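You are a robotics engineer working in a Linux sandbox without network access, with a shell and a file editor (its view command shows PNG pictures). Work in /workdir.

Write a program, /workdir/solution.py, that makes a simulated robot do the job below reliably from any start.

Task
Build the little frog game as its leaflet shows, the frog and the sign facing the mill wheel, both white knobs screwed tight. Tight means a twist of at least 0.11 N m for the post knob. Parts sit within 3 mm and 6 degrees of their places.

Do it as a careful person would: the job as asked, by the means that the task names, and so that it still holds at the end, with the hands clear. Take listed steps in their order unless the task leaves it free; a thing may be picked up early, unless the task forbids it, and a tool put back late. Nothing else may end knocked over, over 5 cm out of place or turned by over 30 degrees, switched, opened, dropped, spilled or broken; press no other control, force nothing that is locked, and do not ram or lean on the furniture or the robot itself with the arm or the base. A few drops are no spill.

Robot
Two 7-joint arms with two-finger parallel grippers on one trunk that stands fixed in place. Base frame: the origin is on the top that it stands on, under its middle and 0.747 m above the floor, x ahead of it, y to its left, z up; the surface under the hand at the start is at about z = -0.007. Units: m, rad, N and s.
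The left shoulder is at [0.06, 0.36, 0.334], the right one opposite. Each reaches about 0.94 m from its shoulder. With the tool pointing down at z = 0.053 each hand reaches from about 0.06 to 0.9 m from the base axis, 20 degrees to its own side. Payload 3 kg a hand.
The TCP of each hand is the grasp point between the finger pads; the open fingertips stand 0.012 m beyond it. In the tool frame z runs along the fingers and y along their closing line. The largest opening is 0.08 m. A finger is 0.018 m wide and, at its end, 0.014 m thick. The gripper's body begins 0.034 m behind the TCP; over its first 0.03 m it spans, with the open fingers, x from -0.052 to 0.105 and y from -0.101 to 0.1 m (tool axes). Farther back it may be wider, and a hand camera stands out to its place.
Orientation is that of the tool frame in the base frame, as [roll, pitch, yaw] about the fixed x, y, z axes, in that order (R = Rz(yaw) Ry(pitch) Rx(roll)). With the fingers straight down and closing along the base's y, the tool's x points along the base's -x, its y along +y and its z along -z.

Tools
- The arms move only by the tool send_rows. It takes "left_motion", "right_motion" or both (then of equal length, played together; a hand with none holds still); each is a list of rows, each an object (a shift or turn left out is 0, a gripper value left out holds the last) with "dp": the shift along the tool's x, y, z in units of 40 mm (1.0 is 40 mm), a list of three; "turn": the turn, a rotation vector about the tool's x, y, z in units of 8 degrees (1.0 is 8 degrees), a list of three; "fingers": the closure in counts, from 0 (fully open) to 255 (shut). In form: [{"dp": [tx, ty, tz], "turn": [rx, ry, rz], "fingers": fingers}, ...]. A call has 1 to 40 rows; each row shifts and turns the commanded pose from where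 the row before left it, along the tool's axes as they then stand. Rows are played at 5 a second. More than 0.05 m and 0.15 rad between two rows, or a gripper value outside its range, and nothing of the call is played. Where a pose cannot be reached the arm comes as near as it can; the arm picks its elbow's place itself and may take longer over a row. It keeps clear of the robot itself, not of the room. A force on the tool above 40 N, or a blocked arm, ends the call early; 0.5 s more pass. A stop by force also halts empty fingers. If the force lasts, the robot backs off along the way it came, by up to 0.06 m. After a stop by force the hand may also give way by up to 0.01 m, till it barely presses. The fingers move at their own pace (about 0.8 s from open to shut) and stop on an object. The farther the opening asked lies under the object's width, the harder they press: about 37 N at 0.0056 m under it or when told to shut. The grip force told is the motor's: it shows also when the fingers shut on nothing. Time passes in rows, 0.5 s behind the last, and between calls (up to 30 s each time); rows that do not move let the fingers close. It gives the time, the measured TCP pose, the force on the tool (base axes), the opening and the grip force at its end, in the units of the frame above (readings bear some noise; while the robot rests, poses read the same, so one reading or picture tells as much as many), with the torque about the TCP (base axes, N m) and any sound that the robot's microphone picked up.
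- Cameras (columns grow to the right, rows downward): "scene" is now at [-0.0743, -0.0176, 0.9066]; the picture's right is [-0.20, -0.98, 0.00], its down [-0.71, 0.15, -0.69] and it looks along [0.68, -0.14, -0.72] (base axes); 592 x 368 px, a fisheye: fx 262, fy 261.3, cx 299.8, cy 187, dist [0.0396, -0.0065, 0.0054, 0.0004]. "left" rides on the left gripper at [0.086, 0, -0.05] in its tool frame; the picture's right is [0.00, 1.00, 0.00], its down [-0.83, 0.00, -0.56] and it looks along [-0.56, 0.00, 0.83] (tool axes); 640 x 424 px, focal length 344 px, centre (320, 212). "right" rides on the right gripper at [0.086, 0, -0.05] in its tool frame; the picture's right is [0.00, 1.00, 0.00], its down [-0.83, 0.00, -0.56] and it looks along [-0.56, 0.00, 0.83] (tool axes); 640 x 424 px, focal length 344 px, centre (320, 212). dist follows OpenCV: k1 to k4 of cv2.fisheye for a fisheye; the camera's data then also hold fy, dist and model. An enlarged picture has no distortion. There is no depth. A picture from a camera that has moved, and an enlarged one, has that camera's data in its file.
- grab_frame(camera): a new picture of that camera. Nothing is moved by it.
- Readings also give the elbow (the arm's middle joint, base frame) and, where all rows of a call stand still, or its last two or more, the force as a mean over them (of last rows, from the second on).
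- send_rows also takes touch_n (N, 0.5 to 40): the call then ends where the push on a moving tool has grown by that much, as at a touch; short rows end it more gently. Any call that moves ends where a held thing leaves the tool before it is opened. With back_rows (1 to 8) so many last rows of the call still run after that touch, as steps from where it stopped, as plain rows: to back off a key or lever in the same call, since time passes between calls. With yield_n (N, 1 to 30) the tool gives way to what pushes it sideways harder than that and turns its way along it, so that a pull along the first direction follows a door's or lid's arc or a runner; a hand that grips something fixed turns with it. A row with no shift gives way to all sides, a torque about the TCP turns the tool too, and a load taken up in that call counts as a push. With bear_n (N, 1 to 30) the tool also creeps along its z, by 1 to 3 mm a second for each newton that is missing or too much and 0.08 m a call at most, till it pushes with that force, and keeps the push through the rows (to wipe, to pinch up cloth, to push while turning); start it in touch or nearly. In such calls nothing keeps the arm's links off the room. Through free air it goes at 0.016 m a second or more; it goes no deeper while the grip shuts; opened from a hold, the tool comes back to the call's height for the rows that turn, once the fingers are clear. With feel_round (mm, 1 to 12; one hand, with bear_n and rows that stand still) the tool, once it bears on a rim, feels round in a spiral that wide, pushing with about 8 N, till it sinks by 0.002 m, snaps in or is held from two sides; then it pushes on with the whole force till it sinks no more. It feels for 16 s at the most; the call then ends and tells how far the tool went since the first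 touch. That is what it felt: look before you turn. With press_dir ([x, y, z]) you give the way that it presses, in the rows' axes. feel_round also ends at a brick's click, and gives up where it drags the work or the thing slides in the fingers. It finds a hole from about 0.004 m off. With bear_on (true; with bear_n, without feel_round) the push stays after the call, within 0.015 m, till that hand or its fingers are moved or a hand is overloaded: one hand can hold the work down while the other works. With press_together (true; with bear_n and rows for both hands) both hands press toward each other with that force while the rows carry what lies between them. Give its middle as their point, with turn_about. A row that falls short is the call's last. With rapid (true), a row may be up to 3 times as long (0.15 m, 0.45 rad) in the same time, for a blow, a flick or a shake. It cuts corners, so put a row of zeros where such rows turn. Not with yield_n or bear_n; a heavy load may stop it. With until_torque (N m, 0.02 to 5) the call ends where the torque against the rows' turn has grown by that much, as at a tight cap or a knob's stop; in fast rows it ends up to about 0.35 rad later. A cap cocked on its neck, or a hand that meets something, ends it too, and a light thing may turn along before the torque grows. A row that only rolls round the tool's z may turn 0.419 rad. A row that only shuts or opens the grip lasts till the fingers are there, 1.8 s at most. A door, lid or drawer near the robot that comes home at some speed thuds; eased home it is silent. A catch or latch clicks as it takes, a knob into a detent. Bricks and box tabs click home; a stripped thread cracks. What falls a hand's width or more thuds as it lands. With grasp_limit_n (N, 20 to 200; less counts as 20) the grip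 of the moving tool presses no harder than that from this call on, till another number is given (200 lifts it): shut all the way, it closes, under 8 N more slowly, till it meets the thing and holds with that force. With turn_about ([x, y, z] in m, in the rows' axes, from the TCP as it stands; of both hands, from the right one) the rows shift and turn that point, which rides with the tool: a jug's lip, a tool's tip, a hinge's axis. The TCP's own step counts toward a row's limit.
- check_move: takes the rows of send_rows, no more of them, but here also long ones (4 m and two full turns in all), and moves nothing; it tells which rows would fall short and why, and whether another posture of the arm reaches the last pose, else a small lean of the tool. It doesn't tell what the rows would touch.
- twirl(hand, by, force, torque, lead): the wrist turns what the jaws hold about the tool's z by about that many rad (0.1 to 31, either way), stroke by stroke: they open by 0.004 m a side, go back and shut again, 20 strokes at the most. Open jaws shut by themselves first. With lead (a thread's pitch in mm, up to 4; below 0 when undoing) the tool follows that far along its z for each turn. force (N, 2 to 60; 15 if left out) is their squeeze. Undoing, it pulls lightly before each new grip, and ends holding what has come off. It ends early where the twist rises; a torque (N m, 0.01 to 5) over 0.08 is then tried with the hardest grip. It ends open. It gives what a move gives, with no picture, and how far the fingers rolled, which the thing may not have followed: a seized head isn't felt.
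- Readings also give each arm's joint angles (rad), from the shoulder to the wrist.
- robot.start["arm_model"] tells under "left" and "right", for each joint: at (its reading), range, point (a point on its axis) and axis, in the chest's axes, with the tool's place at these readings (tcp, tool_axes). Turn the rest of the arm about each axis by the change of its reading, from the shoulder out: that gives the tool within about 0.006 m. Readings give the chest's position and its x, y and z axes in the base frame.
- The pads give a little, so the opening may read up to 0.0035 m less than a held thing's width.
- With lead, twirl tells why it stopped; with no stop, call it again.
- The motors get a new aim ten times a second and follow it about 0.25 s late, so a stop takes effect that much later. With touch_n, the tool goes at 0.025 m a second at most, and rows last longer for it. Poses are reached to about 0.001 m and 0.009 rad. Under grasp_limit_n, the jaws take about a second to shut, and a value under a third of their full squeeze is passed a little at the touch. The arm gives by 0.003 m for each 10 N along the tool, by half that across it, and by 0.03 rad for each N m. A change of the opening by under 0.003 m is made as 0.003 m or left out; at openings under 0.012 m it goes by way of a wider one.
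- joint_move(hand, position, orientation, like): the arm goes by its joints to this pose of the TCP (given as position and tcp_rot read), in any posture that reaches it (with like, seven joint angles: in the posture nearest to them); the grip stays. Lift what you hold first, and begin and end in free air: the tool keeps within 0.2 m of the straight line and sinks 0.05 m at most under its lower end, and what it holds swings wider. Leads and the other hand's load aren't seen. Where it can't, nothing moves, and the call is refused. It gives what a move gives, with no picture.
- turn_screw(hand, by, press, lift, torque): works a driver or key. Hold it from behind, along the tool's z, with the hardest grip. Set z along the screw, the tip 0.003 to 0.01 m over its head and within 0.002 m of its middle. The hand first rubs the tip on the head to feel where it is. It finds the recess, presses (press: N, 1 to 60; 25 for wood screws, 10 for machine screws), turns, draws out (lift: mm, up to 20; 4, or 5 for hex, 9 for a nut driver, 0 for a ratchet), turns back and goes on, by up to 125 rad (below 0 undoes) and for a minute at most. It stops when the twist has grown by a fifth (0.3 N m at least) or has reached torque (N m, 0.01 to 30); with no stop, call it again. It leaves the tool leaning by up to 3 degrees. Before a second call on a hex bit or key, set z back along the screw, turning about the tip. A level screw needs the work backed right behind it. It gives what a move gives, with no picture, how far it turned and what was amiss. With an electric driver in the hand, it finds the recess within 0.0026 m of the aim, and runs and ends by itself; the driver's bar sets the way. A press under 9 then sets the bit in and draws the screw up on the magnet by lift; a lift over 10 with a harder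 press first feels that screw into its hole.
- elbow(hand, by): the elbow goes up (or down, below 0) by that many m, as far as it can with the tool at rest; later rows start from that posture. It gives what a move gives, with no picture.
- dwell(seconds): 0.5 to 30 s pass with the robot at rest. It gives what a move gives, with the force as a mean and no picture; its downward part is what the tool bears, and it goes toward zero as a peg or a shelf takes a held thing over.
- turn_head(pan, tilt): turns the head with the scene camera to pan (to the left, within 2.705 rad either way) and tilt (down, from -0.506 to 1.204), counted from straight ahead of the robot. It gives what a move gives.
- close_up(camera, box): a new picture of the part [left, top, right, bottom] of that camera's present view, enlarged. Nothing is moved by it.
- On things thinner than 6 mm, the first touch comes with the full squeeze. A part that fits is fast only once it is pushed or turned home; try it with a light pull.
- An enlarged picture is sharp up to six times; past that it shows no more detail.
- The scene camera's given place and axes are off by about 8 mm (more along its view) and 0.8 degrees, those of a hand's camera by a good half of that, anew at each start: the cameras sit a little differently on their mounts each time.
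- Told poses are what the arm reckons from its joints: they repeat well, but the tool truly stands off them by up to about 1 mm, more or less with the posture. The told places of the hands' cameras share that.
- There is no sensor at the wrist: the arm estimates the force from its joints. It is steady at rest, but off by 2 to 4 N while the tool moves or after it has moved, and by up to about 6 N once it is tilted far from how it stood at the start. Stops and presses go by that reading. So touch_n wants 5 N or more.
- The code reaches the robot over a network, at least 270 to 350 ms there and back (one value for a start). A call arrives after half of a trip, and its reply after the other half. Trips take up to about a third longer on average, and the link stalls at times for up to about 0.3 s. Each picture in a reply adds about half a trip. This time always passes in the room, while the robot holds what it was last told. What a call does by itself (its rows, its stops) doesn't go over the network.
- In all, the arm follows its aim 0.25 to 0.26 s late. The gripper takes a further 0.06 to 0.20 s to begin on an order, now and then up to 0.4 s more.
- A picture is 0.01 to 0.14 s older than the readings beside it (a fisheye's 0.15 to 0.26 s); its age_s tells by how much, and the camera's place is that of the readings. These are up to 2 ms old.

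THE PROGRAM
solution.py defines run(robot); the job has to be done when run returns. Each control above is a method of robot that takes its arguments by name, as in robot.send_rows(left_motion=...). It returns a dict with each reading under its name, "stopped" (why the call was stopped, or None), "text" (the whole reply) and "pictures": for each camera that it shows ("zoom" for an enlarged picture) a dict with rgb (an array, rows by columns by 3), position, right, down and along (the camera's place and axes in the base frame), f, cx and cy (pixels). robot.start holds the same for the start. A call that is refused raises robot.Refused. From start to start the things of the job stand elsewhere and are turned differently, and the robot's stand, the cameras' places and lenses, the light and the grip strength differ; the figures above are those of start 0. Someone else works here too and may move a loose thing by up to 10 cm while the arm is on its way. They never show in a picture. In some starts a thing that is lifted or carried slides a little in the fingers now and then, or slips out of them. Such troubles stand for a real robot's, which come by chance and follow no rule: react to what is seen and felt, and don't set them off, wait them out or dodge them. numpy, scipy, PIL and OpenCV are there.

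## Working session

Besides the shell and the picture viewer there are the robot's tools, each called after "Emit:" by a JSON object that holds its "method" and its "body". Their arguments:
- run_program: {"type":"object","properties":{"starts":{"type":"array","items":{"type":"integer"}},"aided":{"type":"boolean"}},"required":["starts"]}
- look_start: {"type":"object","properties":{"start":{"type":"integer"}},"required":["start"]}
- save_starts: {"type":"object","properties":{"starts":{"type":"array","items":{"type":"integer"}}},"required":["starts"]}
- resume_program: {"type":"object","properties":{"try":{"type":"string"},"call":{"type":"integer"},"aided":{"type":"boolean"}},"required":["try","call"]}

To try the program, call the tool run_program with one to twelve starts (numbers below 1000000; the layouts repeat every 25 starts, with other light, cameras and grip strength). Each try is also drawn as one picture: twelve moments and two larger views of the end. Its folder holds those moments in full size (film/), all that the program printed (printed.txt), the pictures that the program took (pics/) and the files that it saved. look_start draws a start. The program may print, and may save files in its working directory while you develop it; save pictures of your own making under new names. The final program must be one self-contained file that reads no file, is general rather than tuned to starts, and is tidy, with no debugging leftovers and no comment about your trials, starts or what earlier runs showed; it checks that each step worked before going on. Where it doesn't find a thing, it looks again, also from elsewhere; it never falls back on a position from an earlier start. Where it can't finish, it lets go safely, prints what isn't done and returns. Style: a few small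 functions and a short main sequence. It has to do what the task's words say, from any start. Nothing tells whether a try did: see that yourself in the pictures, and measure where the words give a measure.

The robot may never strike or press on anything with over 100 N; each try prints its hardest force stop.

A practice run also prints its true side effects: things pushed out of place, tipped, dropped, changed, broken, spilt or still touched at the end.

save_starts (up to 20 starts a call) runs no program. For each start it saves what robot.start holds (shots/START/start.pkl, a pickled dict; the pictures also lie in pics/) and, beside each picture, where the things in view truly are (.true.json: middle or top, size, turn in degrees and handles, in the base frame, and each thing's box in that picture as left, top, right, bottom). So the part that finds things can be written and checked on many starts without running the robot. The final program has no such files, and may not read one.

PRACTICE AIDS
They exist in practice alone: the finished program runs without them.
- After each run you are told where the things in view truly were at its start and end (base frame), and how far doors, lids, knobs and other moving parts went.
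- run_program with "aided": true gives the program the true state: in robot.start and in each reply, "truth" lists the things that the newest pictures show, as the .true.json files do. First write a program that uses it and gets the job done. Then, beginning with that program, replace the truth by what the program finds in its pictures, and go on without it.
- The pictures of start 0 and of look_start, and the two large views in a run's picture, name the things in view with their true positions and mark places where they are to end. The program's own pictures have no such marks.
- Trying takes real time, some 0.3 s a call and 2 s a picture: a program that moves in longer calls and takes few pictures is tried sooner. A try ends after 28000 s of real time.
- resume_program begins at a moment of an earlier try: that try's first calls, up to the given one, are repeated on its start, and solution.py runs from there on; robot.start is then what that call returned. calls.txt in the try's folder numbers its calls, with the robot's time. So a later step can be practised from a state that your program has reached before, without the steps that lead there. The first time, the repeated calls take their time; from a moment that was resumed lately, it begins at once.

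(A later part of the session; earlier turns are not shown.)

View /workdir/v/a.png

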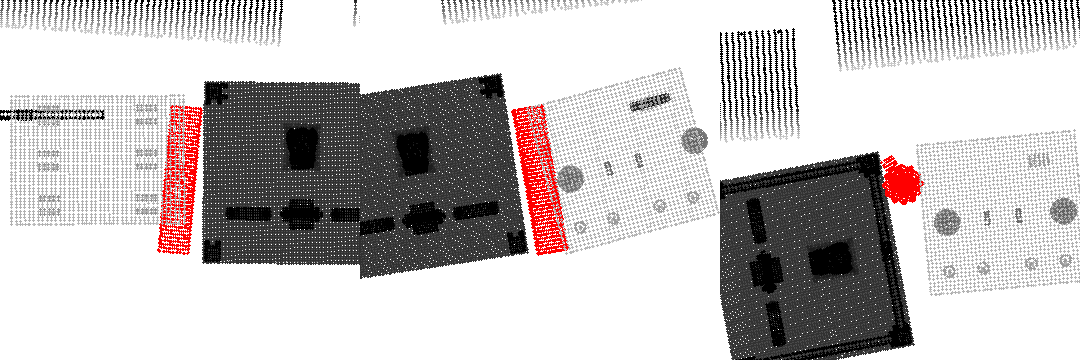

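```bash
cd /workdir && ls && wc -l src/*.py && cat src/g_plan.py
```

```text
build.py
dev.py
e1.py
ed.py
ff.py
fitcase.py
fitparts.py
hand.py
harness.py
hk_drop.py
hk_exp.py
hk_main.py
hk_survey.py
lib0.py
mont.py
mount0.pkl
mv.py
n.sh
pics
pp.py
rp.py
runs
shots
solution.py
src
src_008
src_011
src_012
src_014
src_017
st.py
start0
t.py
t10.py
t11.py
t2.py
t3.py
t4.py
t5.py
t6.py
t7.py
t8.py
t9.py
v
why.py
  174 src/a_geom.py
  253 src/b_shapes.py
  261 src/c_vision.py
  234 src/e_arm.py
  217 src/f_survey.py
  293 src/g_plan.py
  400 src/h_work.py
 1832 total


# ---------------------------------------------------------------- choosing grips and paths

STANDOFF = 45 * MM


@dataclass(eq=False)
class Hold:
    """An arm holding a part by a grip at a pose, and how wide the fingers may open there."""
    arm: Arm
    grip: Grip
    pose: np.ndarray
    opening: float
    cost: float

    @property
    def tool(self):
        return self.pose @ self.grip.pose


def total_cost(way):
    return sum(hold.cost for hold in way)


def clearance(bench, cloud, pose, boxes):
    """How far boxes at that pose stay from the points and from the table."""
    height = pose[2, 3] + (boxes * pose[2, :3]).min(1).sum(1).min() - bench.table
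    return height if height < 0 else min(height, gap_to(cloud, pose, boxes))


def swept_hand(opening):
    """The room taken by a hand that comes and goes along its fingers."""
    return hand_boxes(opening) - [(0, 0, STANDOFF), (0, 0, 0)]


def forearm_clear(cloud, arm, tool):
    return gap_to(cloud[cloud[:, 2] > tool[2, 3]], arm.forearm(tool), FOREARM.bounds[None]) > 10 * MM


def route(bench, arm, end):
    """The lowest way to the end on which the hand and its load pass well over everything."""
    load = arm.load
    cloud, hand = bench.cloud(load, bench.other(arm).load), hand_boxes(arm.opening)

    def clear(tool):
        if load:
            sagged = shift(z=-min(arm.grip.play, 0.04)) @ tool @ inv(arm.grip.pose)
            if clearance(bench, cloud, sagged, load.kind.shape.bounds[None]) < 0.02:
                return False
        return clearance(bench, cloud, tool, hand) > 0.02 and forearm_clear(cloud, arm, tool)

    for height in np.arange(min(arm.aim[2, 3], end[2, 3], 0.4), 0.42, 0.02):
        bends = [arm.risen(arm.aim, height)]
        bends += arm.swing_round(bends[0], arm.risen(end, height))
        if all(map(clear, [*bends, *arm.between(bends, swing=0.25)])):
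            break
    return [*bends, end]


def holds_at(bench, part, poses, grips, gaps=(10 * MM,), without=()):
    """The ways in which an arm can hold the part at one of the poses, the best first."""
    everything, found = bench.cloud(part, *without), []
    for pose in poses:
        cloud = everything[np.linalg.norm(everything - pose[:3, 3], axis=1) < 0.42]
        for grip in grips:
            tool = pose @ grip.pose
            lean = 180 - slant(tool)
            if lean > 65:
                continue
            room, gap = max((min(clearance(bench, cloud, tool, swept_hand(grip.width + gap)), gap / 2), gap)
                            for gap in gaps)
            for arm in bench.arms.values():
                if room > 1.2 * MM and arm.strain(tool) < 6 and forearm_clear(cloud, arm, tool):
                    failures = sum(old.arm is arm and apart(old.tool, tool) < 0.012
                                   and angle_between(old.tool, tool) < 25 for old in bench.tried)
                    cost = grip.cost / 2 + (lean / 35) ** 2 + 5 * MM / room + arm.strain(tool) + failures
                    found.append(Hold(arm, grip, pose, grip.width + gap, cost))
    return sorted(found, key=lambda hold: hold.cost)


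def righting(part):
    """The poses through which the lying sign is tipped up on its edge, or a bridge cocked in a socket is eased."""
    pose = part.pose
    if part.kind is SIGN and slant(pose) > 30:
        upright, shares = frame(pose[:3, 3] + 5 * MM * Z, spanned(pose[:3, 0], Z)), np.linspace(0.1, 0.8, 8)
    elif part.kind is BRIDGE and 4 < slant(pose) < 25:
        upright, shares = frame(pose[:3, 3] + 25 * MM * abs(pose[2, 0]) * Z) @ turn("z", heading(pose)), [0.7]
    else:
        return []
    return [pose @ twist(share * untwist(inv(pose) @ upright)) for share in shares]


def pick_ups(bench, part, grips=None, without=()):
    picks = holds_at(bench, part, [part.pose], grips or part.kind.grips, (7 * MM, 11 * MM, 16 * MM), without)
    cloud, poses = bench.cloud(part), righting(part)
    return [pick for pick in picks if not pick.grip.final or all(
        clearance(bench, cloud, pose @ pick.grip.pose, hand_boxes(pick.grip.width)) > MM for pose in poses)]


def set_downs(bench, part, poses):
    return holds_at(bench, part, poses, [grip for grip in part.kind.grips if grip.final])


def reachable(way):
    """Whether each arm gets to its holds in turn."""
    for arm, holds in itertools.groupby(way, key=lambda hold: hold.arm):
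        poses = []
        for hold in holds:
            above = at_height(hold.tool @ shift(z=-0.1), 0.22)
            poses += [above, hold.tool, above]
        if not arm.can_reach(*poses):
            return False
    return True


def best_way(ways):
    """The cheapest of the chains of holds that is in reach."""
    out_of_reach = set()
    hopeful = (way for way in sorted(ways, key=total_cost) if out_of_reach.isdisjoint(way))
    for way in itertools.islice(hopeful, 40):
        if reachable(way):
            return way
        out_of_reach.add(next((hold for hold in way[:-1] if not reachable([hold])), way[-1]))
    return None


def direct_ways(picks, places):
    return [(pick, place) for pick in picks for place in places if pick.arm is place.arm and pick.grip is place.grip]


@functools.cache
def gap_between_hands(first, second):
    """How far two hands with these grips on one part stay from each other."""
    if not 60 < slant(inv(first.pose) @ second.pose) < 155:
        return 0.0
    a, b = first.pose[:3, :3].T, second.pose[:3, :3].T
    directions, spans = np.vstack([a, b, *unit(np.cross(a[:, None], b))]), []
    for grip in (first, second):
        along = swept_hand(grip.width + 12 * MM)[:, :, None] * (directions @ grip.pose[:3, :3])
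        spans.append(np.sort(along, axis=1).sum(3) + directions @ grip.pose[:3, 3])
    return np.maximum(spans[0][:, :1] - spans[1][:, 1], spans[1][:, 0] - spans[0][:, 1:]).max(2).min()


def can_share(first, second):
    return gap_between_hands(first, second) > 8 * MM


def meetings(bench, part, giver, first, second):
    """The best pairs of holds over the case by which the giver's first grip passes to the other hand's second."""
    cloud, giving, taking, pairs = bench.cloud(part), first.pose[:3, 2], second.pose[:3, 2], []
    cloud = cloud[cloud[:, 2] > bench.table + 0.07]
    level = turn("z", 90 * giver.side) @ inv(frame(axes=spanned(taking - giving, -taking - giving)))
    for height, yaw, roll in itertools.product((0.22, 0.28, 0.34), (0, -25, 25), (0, -25)):
        pose = shift(0.42, 0, height) @ turn("z", yaw) @ turn("y", roll) @ level @ frame(-first.pose[:3, 3])
        pair = [Hold(arm, grip, pose, grip.width + 12 * MM, 4 * height + 10 * MM / gap_between_hands(first, second))
                for arm, grip in ((giver, first), (bench.other(giver), second))]
        for hold in pair:
            hold.cost += hold.grip.cost / 4 + hold.arm.strain(hold.tool) + (2 - slant(hold.tool) / 90) ** 2
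        if clearance(bench, cloud, pose, part.kind.shape.bounds[None]) > 0.025 and all(
                clearance(bench, cloud, hold.tool, swept_hand(0.08)) > 0.025 for hold in pair):
            pairs.append(pair)
    return sorted(pairs, key=total_cost)[:2]


def handover_ways(bench, part, picks, places, twice):
    """Ways on which the part changes hands: once, or there and back."""
    meet = functools.cache(functools.partial(meetings, bench, part))
    relays = functools.cache(lambda held: [grip for grip in part.kind.grips if can_share(held, grip)])
    pairs = [(pick, place) for pick in picks for place in places if (pick.arm is place.arm) == twice]
    ways = []
    for pick, place in sorted(pairs, key=total_cost)[:5000]:
        first, last = pick.grip, place.grip
        if twice:
            usable = [grip for grip in relays(first) if can_share(grip, last)]
            usable.sort(key=lambda grip: grip.cost + 0.04 / min(gap_between_hands(first, grip),
                                                                gap_between_hands(grip, last)))
            ways += [(pick, *there, *back, place) for grip in usable[:6] for there in meet(pick.arm, first, grip)
                     for back in meet(bench.other(pick.arm), grip, last)]
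        elif can_share(first, last):
            ways += [(pick, *pair, place) for pair in meet(pick.arm, first, last)]
        if len(ways) > (600 if twice else 120):
            break
    return ways


def fingertips_at(point, yaw):
    """Upright and leaning poses of the tool whose fingertips reach a little, or well, below the point."""
    return [frame(point - below * MM * Z) @ turn("z", yaw + flip) @ DOWN @ turn("y", pitch)
            @ shift(np.sign(pitch) * 9 * MM, 0, -12 * MM)
            for flip, pitch, below in itertools.product((0, 180), (0, -20, 20, -40, 40), (1.5, 3, 7, 12))]


def rough_grips(part):
    """Grips from above right across a part, for one that lies at an odd angle."""
    shape, found = part.kind.shape, []
    for along, yaw in itertools.product((0, -0.25, 0.25), range(0, 180, 15)):
        across = frame(apply(part.pose, shape.core + along * shape.bounds[1, 0] * X))
        across = across @ turn("z", heading(part.pose) + yaw)
        points = apply(inv(across) @ part.pose, shape.cloud)
        points = points[abs(points[:, 0]) < 10 * MM]
        low, high = points[:, 1].min(), points[:, 1].max()
        height = np.mean([points[abs(points[:, 1] - side) < 1.5 * MM, 2].mean() for side in (low, high)])
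        pinched = apply(across, (0, (low + high) / 2, max(height, points[:, 2].max() - 0.025)))
        found += [Grip(inv(part.pose) @ tool, high - low, 4 * abs(along) + 100 * (high - low + tool[2, 3] - pinched[2]),
                       final=False, play=high - low)
                  for tool in fingertips_at(pinched, heading(across)) if high - low < 0.062]
    return found


def way_to_push_free(bench, part):
    """How a finger can push the part along the table to where it can be gripped."""
    body, cloud, ways = apply(part.pose, part.kind.shape.cloud), bench.cloud(part), []
    obstacles = cKDTree(cloud[cloud[:, 2] > part.middle[2], :2])
    grips = [*part.kind.grips, *rough_grips(part)[::3]]
    for yaw in heading(bench.case.pose) + np.arange(0, 360, 15):
        ahead, aside = turn("z", yaw)[:3, :2].T
        crowding = np.array([np.mean(obstacles.query((body + length * ahead)[:, :2])[0] < 4.5 * MM)
                             for length in np.arange(0, 0.21, 0.02)])
        rubbing = np.maximum.accumulate(crowding - crowding[0])
        poses = [frame(0.02 * step * ahead) @ part.pose for step in np.flatnonzero(rubbing < 0.12)]
        free = next((step for step in range(1, len(poses) - 1, 2) if holds_at(bench, part, [poses[step]], grips)), 0)
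        if free:
            line = body[abs((body - part.middle) @ aside) < 10 * MM]
            rear = line[line @ ahead < min(line @ ahead) + 4 * MM].mean(0)
            pushes = [Grip(inv(part.pose) @ tool, 0.0, free / 3 + 30 * rubbing[free + 1] + 100 * (tool[2, 3] - rear[2]))
                      for tool in fingertips_at(rear - 0.028 * ahead, yaw + 90)]
            ways += direct_ways(*[holds_at(bench, part, [poses[step]], pushes, [14 * MM]) for step in (0, free + 1)])
    return best_way(ways)


def free_places(bench, part, attitude, arms):
    """Poses on the bare table, not far from the part, with room all round for a hand."""
    cloud = bench.cloud(part)[::10]
    spots = np.mgrid[0.18:0.58:0.02, -0.5:0.51:0.02].reshape(2, -1).T + (0, bench.case.pose[1, 3])
    for arm in bench.arms.values():
        spots = spots[np.linalg.norm(spots - arm.shoulder[:2], axis=1) > 0.335]
    spots = spots[np.any([np.linalg.norm(spots - arm.shoulder[:2], axis=1) < 0.7 for arm in arms], axis=0)]
    attitude = frame(axes=attitude[:3, :3]) @ frame(-part.kind.shape.middle)
    body = apply(attitude, part.kind.shape.cloud)
    low, tall = (cKDTree(points[:, :2]) for points in (cloud, cloud[cloud[:, 2] > bench.table + 0.04]))
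    rated = []
    for spin in SPINS[::2]:
        footprint = spots[:, None] + apply(spin, body[::len(body) // 40])[:, :2]
        room = np.minimum(low.query(footprint)[0].min(1), tall.query(spots)[0] - 0.08)
        merit = np.minimum(room, 0.05) - 0.03 * np.linalg.norm(spots - part.middle[:2], axis=1)
        merit -= np.maximum(abs(footprint[..., 1] - bench.case.pose[1, 3]).max(1) - 0.54, 0)
        rated.append((merit.max(), shift(*spots[merit.argmax()], bench.table - body[:, 2].min()) @ spin @ attitude))
    best = max(merit for merit, _ in rated)
    return [pose for merit, pose in rated if merit > best - 0.02]


def way_to_stand_free(bench, part, picks):
    """How to stand the part up on the bare table, where it can be gripped anew."""
    handy = list(dict.fromkeys(pick.grip for pick in picks if slant(pick.grip.pose) > 125))[:40]
    places = free_places(bench, part, np.eye(4), bench.arms.values())
    return best_way(direct_ways(picks, holds_at(bench, part, places, handy)))


def way_to_lay_free(bench, part, picks):
    """How to get hold of the part anyhow."""
    return best_way([[pick] for pick in picks + pick_ups(bench, part, rough_grips(part))])


def way_along_rack(bench):
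    """How to set the sign aside in the rack, so that a hand gets at the panel in front of it."""
    sign, poses = bench.sign, []
    for rack in [prop for prop in bench.props if prop.kind is RACK]:
        along, across, _ = apply(inv(sign.pose), rack.pose[:3, 3])
        poses += [sign.pose @ shift(along + x, y) for y in (0, np.copysign(0.12, across)) for x in (0.098, -0.098)]
        poses = [pose for pose in poses if gap_to(bench.cloud(sign, rack), pose, SIGN.shape.bounds[None]) > 8 * MM]
    poses = [pose for pose in poses if apart(pose, sign.pose) > 0.02]
    return best_way(direct_ways(pick_ups(bench, sign), set_downs(bench, sign, poses[:1])))


def choose(bench, parts, places):
    """The part that is easiest to bring to one of the places, and the way, with few changes of hands."""
    picks = {part: pick_ups(bench, part) for part in parts}
    owner = {pick: part for part in parts for pick in picks[part]}
    ways = direct_ways(owner, places)
    for twice, limit in ((False, 10), (True, 15)):
        if way := best_way([way for way in ways if total_cost(way) < limit]):
            return owner[way[0]], way
        ways = [way for way in ways if total_cost(way) >= limit]
        ways += [way for part in parts for way in handover_ways(bench, part, picks[part], places, twice)]
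    way = best_way([way for way in ways if total_cost(way) < 26])
    return (owner[way[0]], way) if way else (max(parts, key=lambda part: len(picks[part])), None)


def finished_game(bench):
    """The parts as they will stand in the end."""
    sign = Thing(SIGN, next(seat.goal for seat in bench.seats if seat.kind is SIGN))
    return [Thing(seat.kind, seat.goal) for seat in leaflet_seats(bench.case, sign)]
```

```bash
cd /workdir && cat src/h_work.py
```

```text
# ---------------------------------------------------------------- looking at a part closely

SNUG = (2 * MM, 2 * MM, 2 * MM, 0.004, 0.004, 0.006)
LOOSE = (5 * MM, 5 * MM, 5 * MM, 0.1, 0.1, 0.1)
PINCHED = (5 * MM, 0.7 * MM, 5 * MM, 0.006, 0.1, 0.006)


def look_closely(bench, arm, part, earlier):
    """Corrects the part's pose by a new picture from the hand and the earlier ones."""
    shape, others = part.kind.shape, bench.bodies(part)
    views = [*earlier, bench.look(arm.name, part.middle, shape.radius + 0.025)]
    pose, _ = refine(shape, part.pose, views, others)
    if slant(pose) < 3:
        pose, _ = refine(shape, frame(pose[:3, 3]) @ turn("z", heading(pose)), views, others, 2 * MM, LEVEL)
    marks = agreement(shape, refine(shape, pose, views[-1:], others, 2 * MM)[0], views[-1], others)
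    if marks.sum() < 0.45 * len(marks):
        bench.mirages.append((part.kind, part.pose))
        part.lose()
        raise Trouble(f"the {part.kind.name} is not where it was seen")
    part.pose = bench.settled(part.kind, pose)
    return views


def watch(bench, arm, part, pose, tool=None):
    """Brings an idle hand to where its camera sees the part at that pose, past the tool that holds it."""
    shape, cloud = part.kind.shape, bench.cloud(part)
    others = [(thing.kind.shape, thing.pose) for thing in bench.things(part)]
    others += [] if tool is None else [(hand_shape(round(bench.other(arm).opening / MM)), tool)]

    def cost(post):
        eye = post @ bench.eyes[arm.name]
        face_on = 0 if tool is None else abs(eye[:3, 2] @ tool[:3, 1])
        return arm.strain(post) / 2 - 3 * share_in_sight(shape, pose, [eye], others) - 2 * face_on

    posts = [bench.aimed(arm, apply(pose, shape.middle), *stance)
             for stance in itertools.product(range(30, 151, 20), (-15, -28), (0.36, 0.44))]
    posts = [post for post in posts if clearance(bench, cloud, post, swept_hand(0.08)) >= FAR]
    post = next(filter(arm.can_reach, sorted(posts, key=cost)[:8]), None)
    if post is not None:
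        arm.fingers(0.08)
        arm.move(*route(bench, arm, post))


def all_views(bench, part, anchor=None):
    """Pictures of the part from all three cameras, each corrected by how it shows the anchor."""
    views = []
    for camera in bench.lenses:
        view = bench.look(camera, part.middle - (0, 0, 0.015), part.kind.shape.radius + 0.04)
        view.doubt = 0.0006 * apart(view.pose, part.pose)
        if anchor:
            seen, score = refine(anchor.kind.shape, anchor.pose, [view], bench.bodies(anchor), 3 * MM, SNUG)
            view.pose = anchor.pose @ inv(seen) @ view.pose if score > 0.3 else view.pose
        views.append(view)
    return views


def check_hold(arm):
    part = arm.load
    if arm.opening < 0.8 * MM:
        arm.load = None
        part.lose()
        raise Trouble(f"the {part.kind.name} slipped from the fingers")
    if abs(arm.opening - arm.grip.width) > arm.grip.play + 4 * MM:
        arm.grip = replace(arm.grip, play=0.08)
        raise Trouble(f"the {part.kind.name} hangs askew in the fingers")


def measure_hold(bench, arm, anchor=None):
    """Sees how the part lies in the fingers, where it may have slid or swung."""
    check_hold(arm)
    part, grip = arm.load, arm.grip
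    views, fits = all_views(bench, part, anchor), []
    freedom = (PINCHED, grip.pose) if grip.width < 15 * MM else (LOOSE,)
    swings = range(-168, 181, 12) if part.kind.shape.radius < 0.05 else range(-36, 37, 6)
    slips = [*itertools.product(swings, [0], (0, 8, 16, 24)), *itertools.product([0], (-16, -8, 8, 16), (0, 8, 16))]
    for swing, x, z in sorted(slips, key=np.linalg.norm):
        start = arm.tool @ turn("y", swing) @ shift(x * MM, 0, z * MM) @ inv(grip.pose)
        pose, score = refine(part.kind.shape, start, views, bench.bodies(part), 5 * MM, *freedom)
        fits.append((pose, score + 0.05 * (not fits) - 0.1 * (abs(swing) > 30)))
        if best_fit(fits)[1] > (0.75 if abs(swing) < 30 else 0.55):
            break
    pose, score = best_fit(fits)
    if score < 0.35:
        raise Trouble(f"the {part.kind.name} cannot be made out in the fingers")
    part.pose, arm.grip = pose, replace(grip, pose=inv(pose) @ arm.tool)


def sits_in(bench, seat, part):
    """Looks whether the part sits in the seat, the right way round; a bridge may also lean in its sockets."""
    kind, others = part.kind, bench.bodies(part)
    before, part.pose = part.pose, seat.goal
    views = all_views(bench, part, seat.anchor)
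    pose, score = best_fit([refine(kind.shape, seat.goal @ way, views, others, 5 * MM, LOOSE)
                            for way in kind.look_alikes])
    if score < 0.45:
        part.pose = before
        return False
    part.pose = lettered_side_front(pose, views, others) if kind is SIGN else pose
    return misfit(kind, part.pose, seat.goal) < 3.5 * MM and (kind is not BRIDGE or slant(pose) < 3.5)


# ---------------------------------------------------------------- taking and setting down

def travel(bench, arm, tool):
    """Takes the hand over everything to the pose; a low elbow or a wound-up wrist may hold it up."""
    for go in range(3):
        if go == 2:
            arm.untangle()
        arrived = arm.move(*route(bench, arm, tool))
        if arm.load:
            check_hold(arm)
        arm.raise_elbow()
        if arrived:
            return
    raise Trouble(f"the {arm.name} hand was stopped on its way")


def back_off(arm, distance=0.06):
    arm.move(arm.aim @ shift(z=-distance), step=15 * MM)


def let_go(arm, distance=0.06):
    arm.load = None
    arm.fingers(max(arm.opening + 10 * MM, 14 * MM))
    back_off(arm, distance)


def close_in(arm, tool, name):
    """Slides the open fingers round a part, gently."""
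    arm.move(tool @ shift(z=5 * MM - STANDOFF), tool, step=4 * MM, touch_n=8)
    if apart(arm.tool, tool) > 4 * MM:
        back_off(arm)
        raise Trouble(f"the fingers met something on their way to the {name}")


def lies_flat(bench, arm, board, reach):
    """How well the hand's camera bears out that the board lies on the table, about where it was."""
    view = bench.look(arm.name, arm.tool[:3, 3], 0.2)
    pose, score = refine(BOARD.shape, board.pose, [view], bench.bodies(board), reach, ON_TABLE)
    board.pose = pose if score > 0.65 else board.pose
    return score


def lift(bench, arm):
    """Lifts the gripped part; one that jams in the figure board and raises it is put back."""
    part, grip = arm.load, arm.grip
    boards = [prop for prop in bench.props if prop.kind is BOARD and part.kind in (BRIDGE, SUN)
              and apart(prop.pose, part.pose) < 0.14 and lies_flat(bench, arm, prop, 6 * MM) > 0.6]
    if grip.final and (poses := righting(part)):
        arm.move(*[pose @ grip.pose for pose in poses], step=5 * MM, touch_n=15)
    start = arm.aim
    arm.move(shift(z=STANDOFF) @ start, step=5 * MM, touch_n=15)
    if any(lies_flat(bench, arm, board, 3 * MM) < 0.35 for board in boards):
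        arm.move(start, step=3 * MM, touch_n=10)
        let_go(arm)
        raise Trouble(f"the {part.kind.name} is jammed in the board")


def approach(bench, part, hold):
    """Brings the open fingers to their place at the part, correcting it by two looks on the way."""
    arm, other = hold.arm, bench.other(hold.arm)
    arm.fingers(max(hold.opening, 14 * MM))
    views = [bench.look(camera, part.middle, part.kind.shape.radius + 0.03, MM)
             for camera in ["scene"] + [other.name] * (other.load is part)]
    travel(bench, arm, part.pose @ hold.grip.pose @ shift(z=-0.11))
    views = look_closely(bench, arm, part, views)
    arm.move(part.pose @ hold.grip.pose @ shift(z=-STANDOFF), step=15 * MM)
    look_closely(bench, arm, part, views)
    close_in(arm, part.pose @ hold.grip.pose, part.kind.name)


def take(bench, part, hold):
    """Grips the part where it lies, or where the other hand offers it."""
    arm, other = hold.arm, bench.other(hold.arm)
    approach(bench, part, hold)
    arm.fingers(0)
    if not arm.holds(hold.grip):
        let_go(arm)
        bench.mirages.append((part.kind, part.pose))
        raise Trouble(f"the fingers missed the {part.kind.name}")
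    arm.load, arm.grip = part, hold.grip
    if other.load is part:
        let_go(other, 0.12)
        travel(bench, other, other.park)
    else:
        lift(bench, arm)
    check_hold(arm)


def push(bench, part, way):
    start, end = way
    bench.tried += way
    approach(bench, part, start)
    start.arm.move(end.pose @ inv(start.pose) @ start.arm.aim, step=4 * MM, touch_n=12)
    part.pose = start.arm.tool @ inv(start.grip.pose)
    back_off(start.arm)


def fetch(bench, part, way):
    """Gets the part into the hand and the grip with which the way ends."""
    bench.tried += way
    take(bench, part, way[0])
    for giving, taking in zip(way[1::2], way[2::2]):
        travel(bench, giving.arm, giving.tool)
        take(bench, part, taking)


def lower(arm, goal, height, touch_n=7):
    """Brings the load slowly to that height over the goal, or till it touches."""
    return arm.move(shift(z=height) @ goal @ arm.grip.pose, step=2 * MM, touch_n=touch_n)


def set_aside(bench, part, way):
    arm, goal = way[-1].arm, way[-1].pose
    fetch(bench, part, way)
    travel(bench, arm, shift(z=0.03) @ goal @ arm.grip.pose)
    measure_hold(bench, arm)
    arm.move(shift(z=0.022) @ goal @ arm.grip.pose)
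    lower(arm, goal, -1.5 * MM, touch_n=6)
    let_go(arm)


def lay_down(bench, arm):
    """Lays the load on the bare table: upright if the grip allows, else as it hangs in the fingers."""
    part, grip = arm.load, arm.grip
    part.pose = arm.tool @ inv(grip.pose)
    upright = max(part.kind.twins, key=lambda twin: slant(twin @ grip.pose))
    attitude = upright if slant(upright @ grip.pose) > 140 else DOWN @ inv(grip.pose)
    places = [shift(z=0.012) @ pose for pose in free_places(bench, part, attitude, [arm])]
    if way := best_way([[hold] for hold in holds_at(bench, part, places, [grip]) if hold.arm is arm]):
        bench.tried += way
        attempt(travel, bench, arm, shift(z=0.04) @ way[0].tool)
    if arm.load:
        arm.move(shift(z=bench.table + 0.014 - arm.aim[2, 3]) @ arm.aim, step=4 * MM, touch_n=6)
        let_go(arm)
        part.lose()


def park(bench, arm):
    if apart(arm.aim, arm.park) > 0.01:
        travel(bench, arm, arm.park)
    if abs(arm.joints - PARKED_JOINTS).max() > 1.3:
        arm.untangle()
        travel(bench, arm, arm.park)


def stand_back(bench):
    """Empties the hands and parks them; tells whether both are parked."""
    for arm in sorted(bench.arms.values(), key=lambda arm: (bool(arm.load), -arm.aim[2, 3])):
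        if arm.load:
            attempt(lay_down, bench, arm)
        attempt(park, bench, arm)
        if arm.opening < 0.07 and not arm.load:
            arm.fingers(0.08)
    return all(apart(arm.tool, arm.park) < 0.02 and not arm.load for arm in bench.arms.values())


# ---------------------------------------------------------------- filling the seats

TIGHT = 0.2
DITHER = [(0, 0), (0, 0), (1, 0), (-1, 0), (0, 1), (0, -1), (1, 1), (-1, -1), (1, -1), (-1, 1)]


def insert(bench, arm, goal, anchor):
    """Lowers the load into its seat, looks on the way whether it goes in, and lets go."""
    part, entry = arm.load, arm.load.kind.entry
    off_the_tall_post = frame(-0.01 * bench.case.pose[:3, 1] * (part.kind is SIDE))
    travel(bench, arm, off_the_tall_post @ shift(z=entry + 0.02) @ goal @ arm.grip.pose)
    watch(bench, bench.other(arm), part, shift(z=entry) @ goal, shift(z=entry) @ goal @ arm.grip.pose)
    measure_hold(bench, arm, anchor)
    tool = goal @ arm.grip.pose
    if slant(tool) < 110 or gap_to(bench.cloud(part), tool, hand_boxes(arm.opening)) < -2 * MM:
        raise Trouble(f"the {part.kind.name} has swung too far in the fingers")
    for x, y in DITHER:
        mark = anchor.pose @ shift(x * MM, y * MM) @ inv(anchor.pose) @ goal
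        arm.move(shift(z=entry + 3 * MM) @ mark @ arm.grip.pose, step=5 * MM)
        measure_hold(bench, arm, anchor)
        arm.move(shift(z=entry + 2 * MM) @ mark @ arm.grip.pose)
        lower(arm, mark, entry - 4.5 * MM)
        measure_hold(bench, arm, anchor)
        if misfit(part.kind, part.pose, shift(z=entry - 6 * MM) @ goal) < 4 * MM:
            if part.kind is not KNOB:
                lower(arm, goal, -2 * MM, touch_n=12)
            let_go(arm)
            return
    raise Trouble(f"the {part.kind.name} does not go in")


def screw_tight(bench, knob, goal, arms):
    """Turns a knob that sits on its stud till it has twice stood the twist."""
    holds = holds_at(bench, knob, [goal], FROM_THE_TOP)
    way = best_way([[hold] for hold in holds if hold.arm in arms])
    if not way:
        raise Trouble("the knob on its post is out of reach")
    arm, tool, stops = way[0].arm, way[0].tool, 0
    arm.fingers(0.046)
    travel(bench, arm, tool @ shift(z=-STANDOFF))
    close_in(arm, tool, "knob")
    for torque in [TIGHT] * 6 + [0.75 * TIGHT] * 2:
        reply = bench.robot.twirl(hand=arm.name, by=12, force=15, torque=torque, lead=1.0)
        arm.start_afresh(reply)
        stops = stops + 1 if "torque" in (reply["stopped"] or "") else 0
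        if stops == 2 or "nothing" in (reply["stopped"] or ""):
            break
        arm.move(shift(z=tool[2, 3] - arm.aim[2, 3]) @ arm.aim)
    back_off(arm)
    if stops < 2:
        knob.lose()
        raise Trouble("the knob did not come tight")


def clear_the_way(bench, part, places):
    """Moves the part, or the sign that stands in the hand's way, so that a better grip becomes possible."""
    sign, picks = bench.sign, pick_ups(bench, part)
    blocked = part.kind is SIDE and sign.pose is not None and direct_ways(pick_ups(bench, part, without=[sign]), places)
    if blocked and (way := way_along_rack(bench)):
        set_aside(bench, sign, way)
    elif part.kind in (FROG, KNOB) and (way := way_to_stand_free(bench, part, picks)):
        set_aside(bench, part, way)
    elif way := way_to_lay_free(bench, part, picks):
        fetch(bench, part, way)
        lay_down(bench, way[0].arm)
    elif way := way_to_push_free(bench, part):
        push(bench, part, way)
    else:
        bench.mirages.append((part.kind, part.pose))
        part.lose()
        raise Trouble(f"the {part.kind.name} cannot be gripped")


def free_a_knob(bench):
    """Sets aside a knob that no hand would get at once the game is built; tells whether there was one."""
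    for knob in bench.loose():
        if knob.kind is KNOB and knob.pose is not None:
            props = bench.props
            bench.props = props + finished_game(bench)
            shut_in = not best_way([[pick] for pick in pick_ups(bench, knob) if pick.cost < 5])
            bench.props = props
            if shut_in and (way := way_to_stand_free(bench, knob, pick_ups(bench, knob))):
                set_aside(bench, knob, way)
                return True
    return False


def fill(bench, seat):
    """One go at getting a part into the seat, or at making that possible."""
    kind, arms = seat.kind, list(bench.arms.values())
    survey(bench, kind)
    if kind in (SIDE, SIGN, SUN) and seat.tries < 4 and free_a_knob(bench):
        return
    parts = [part for part in bench.loose() if part.kind is kind and part.pose is not None]
    if not parts:
        raise Trouble(f"no {kind.name} is to be seen")
    parts = [part for part in parts if all(part.tries < other.tries + 3 for other in parts)]
    part = min(parts, key=lambda part: misfit(kind, part.pose, seat.goal))
    at_seat = misfit(kind, part.pose, seat.goal) < 8.5 * MM
    if not (at_seat and (kind is KNOB or sits_in(bench, seat, part))):
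        places = set_downs(bench, part, [seat.goal @ twin for twin in kind.twins])
        part, way = choose(bench, [part] if at_seat else parts, places)
        part.tries += 1
        if not way:
            clear_the_way(bench, part, places)
            return
        fetch(bench, part, way)
        insert(bench, way[-1].arm, way[-1].pose, seat.anchor)
        arms = [way[-1].arm]
    if kind is KNOB:
        screw_tight(bench, part, seat.goal, arms)
    if not sits_in(bench, seat, part):
        raise Trouble(f"the {kind.name} does not sit right")
    seat.part = part


def check_seats(bench):
    """Looks whether the fitted parts still sit in their seats, and from near by before giving one up."""
    track_case(bench)
    for seat in bench.seats:
        if seat.part and seat.anchor.pose is not None and not sits_in(bench, seat, seat.part):
            for arm in bench.arms.values():
                watch(bench, arm, seat.part, seat.goal)
            if not sits_in(bench, seat, seat.part):
                print(f"The {seat.kind.name} is no longer in its seat.")
                seat.part = None
            stand_back(bench)


def run(robot):
    bench = Bench(robot)
    if any(attempt(get_ready, bench) and attempt(find_props, bench) for _ in range(3)):
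        while bench.empty_seats() and (seat := bench.empty_seats()[0]).tries < 12:
            seat.tries += 1
            smooth = attempt(fill, bench, seat)
            if not stand_back(bench):
                break
            if not smooth or not bench.empty_seats():
                attempt(check_seats, bench)
    missing = [seat.kind.name for seat in bench.empty_seats()]
    print(f"Not fitted: {', '.join(missing)}." if missing else "The frog game is built.")
```

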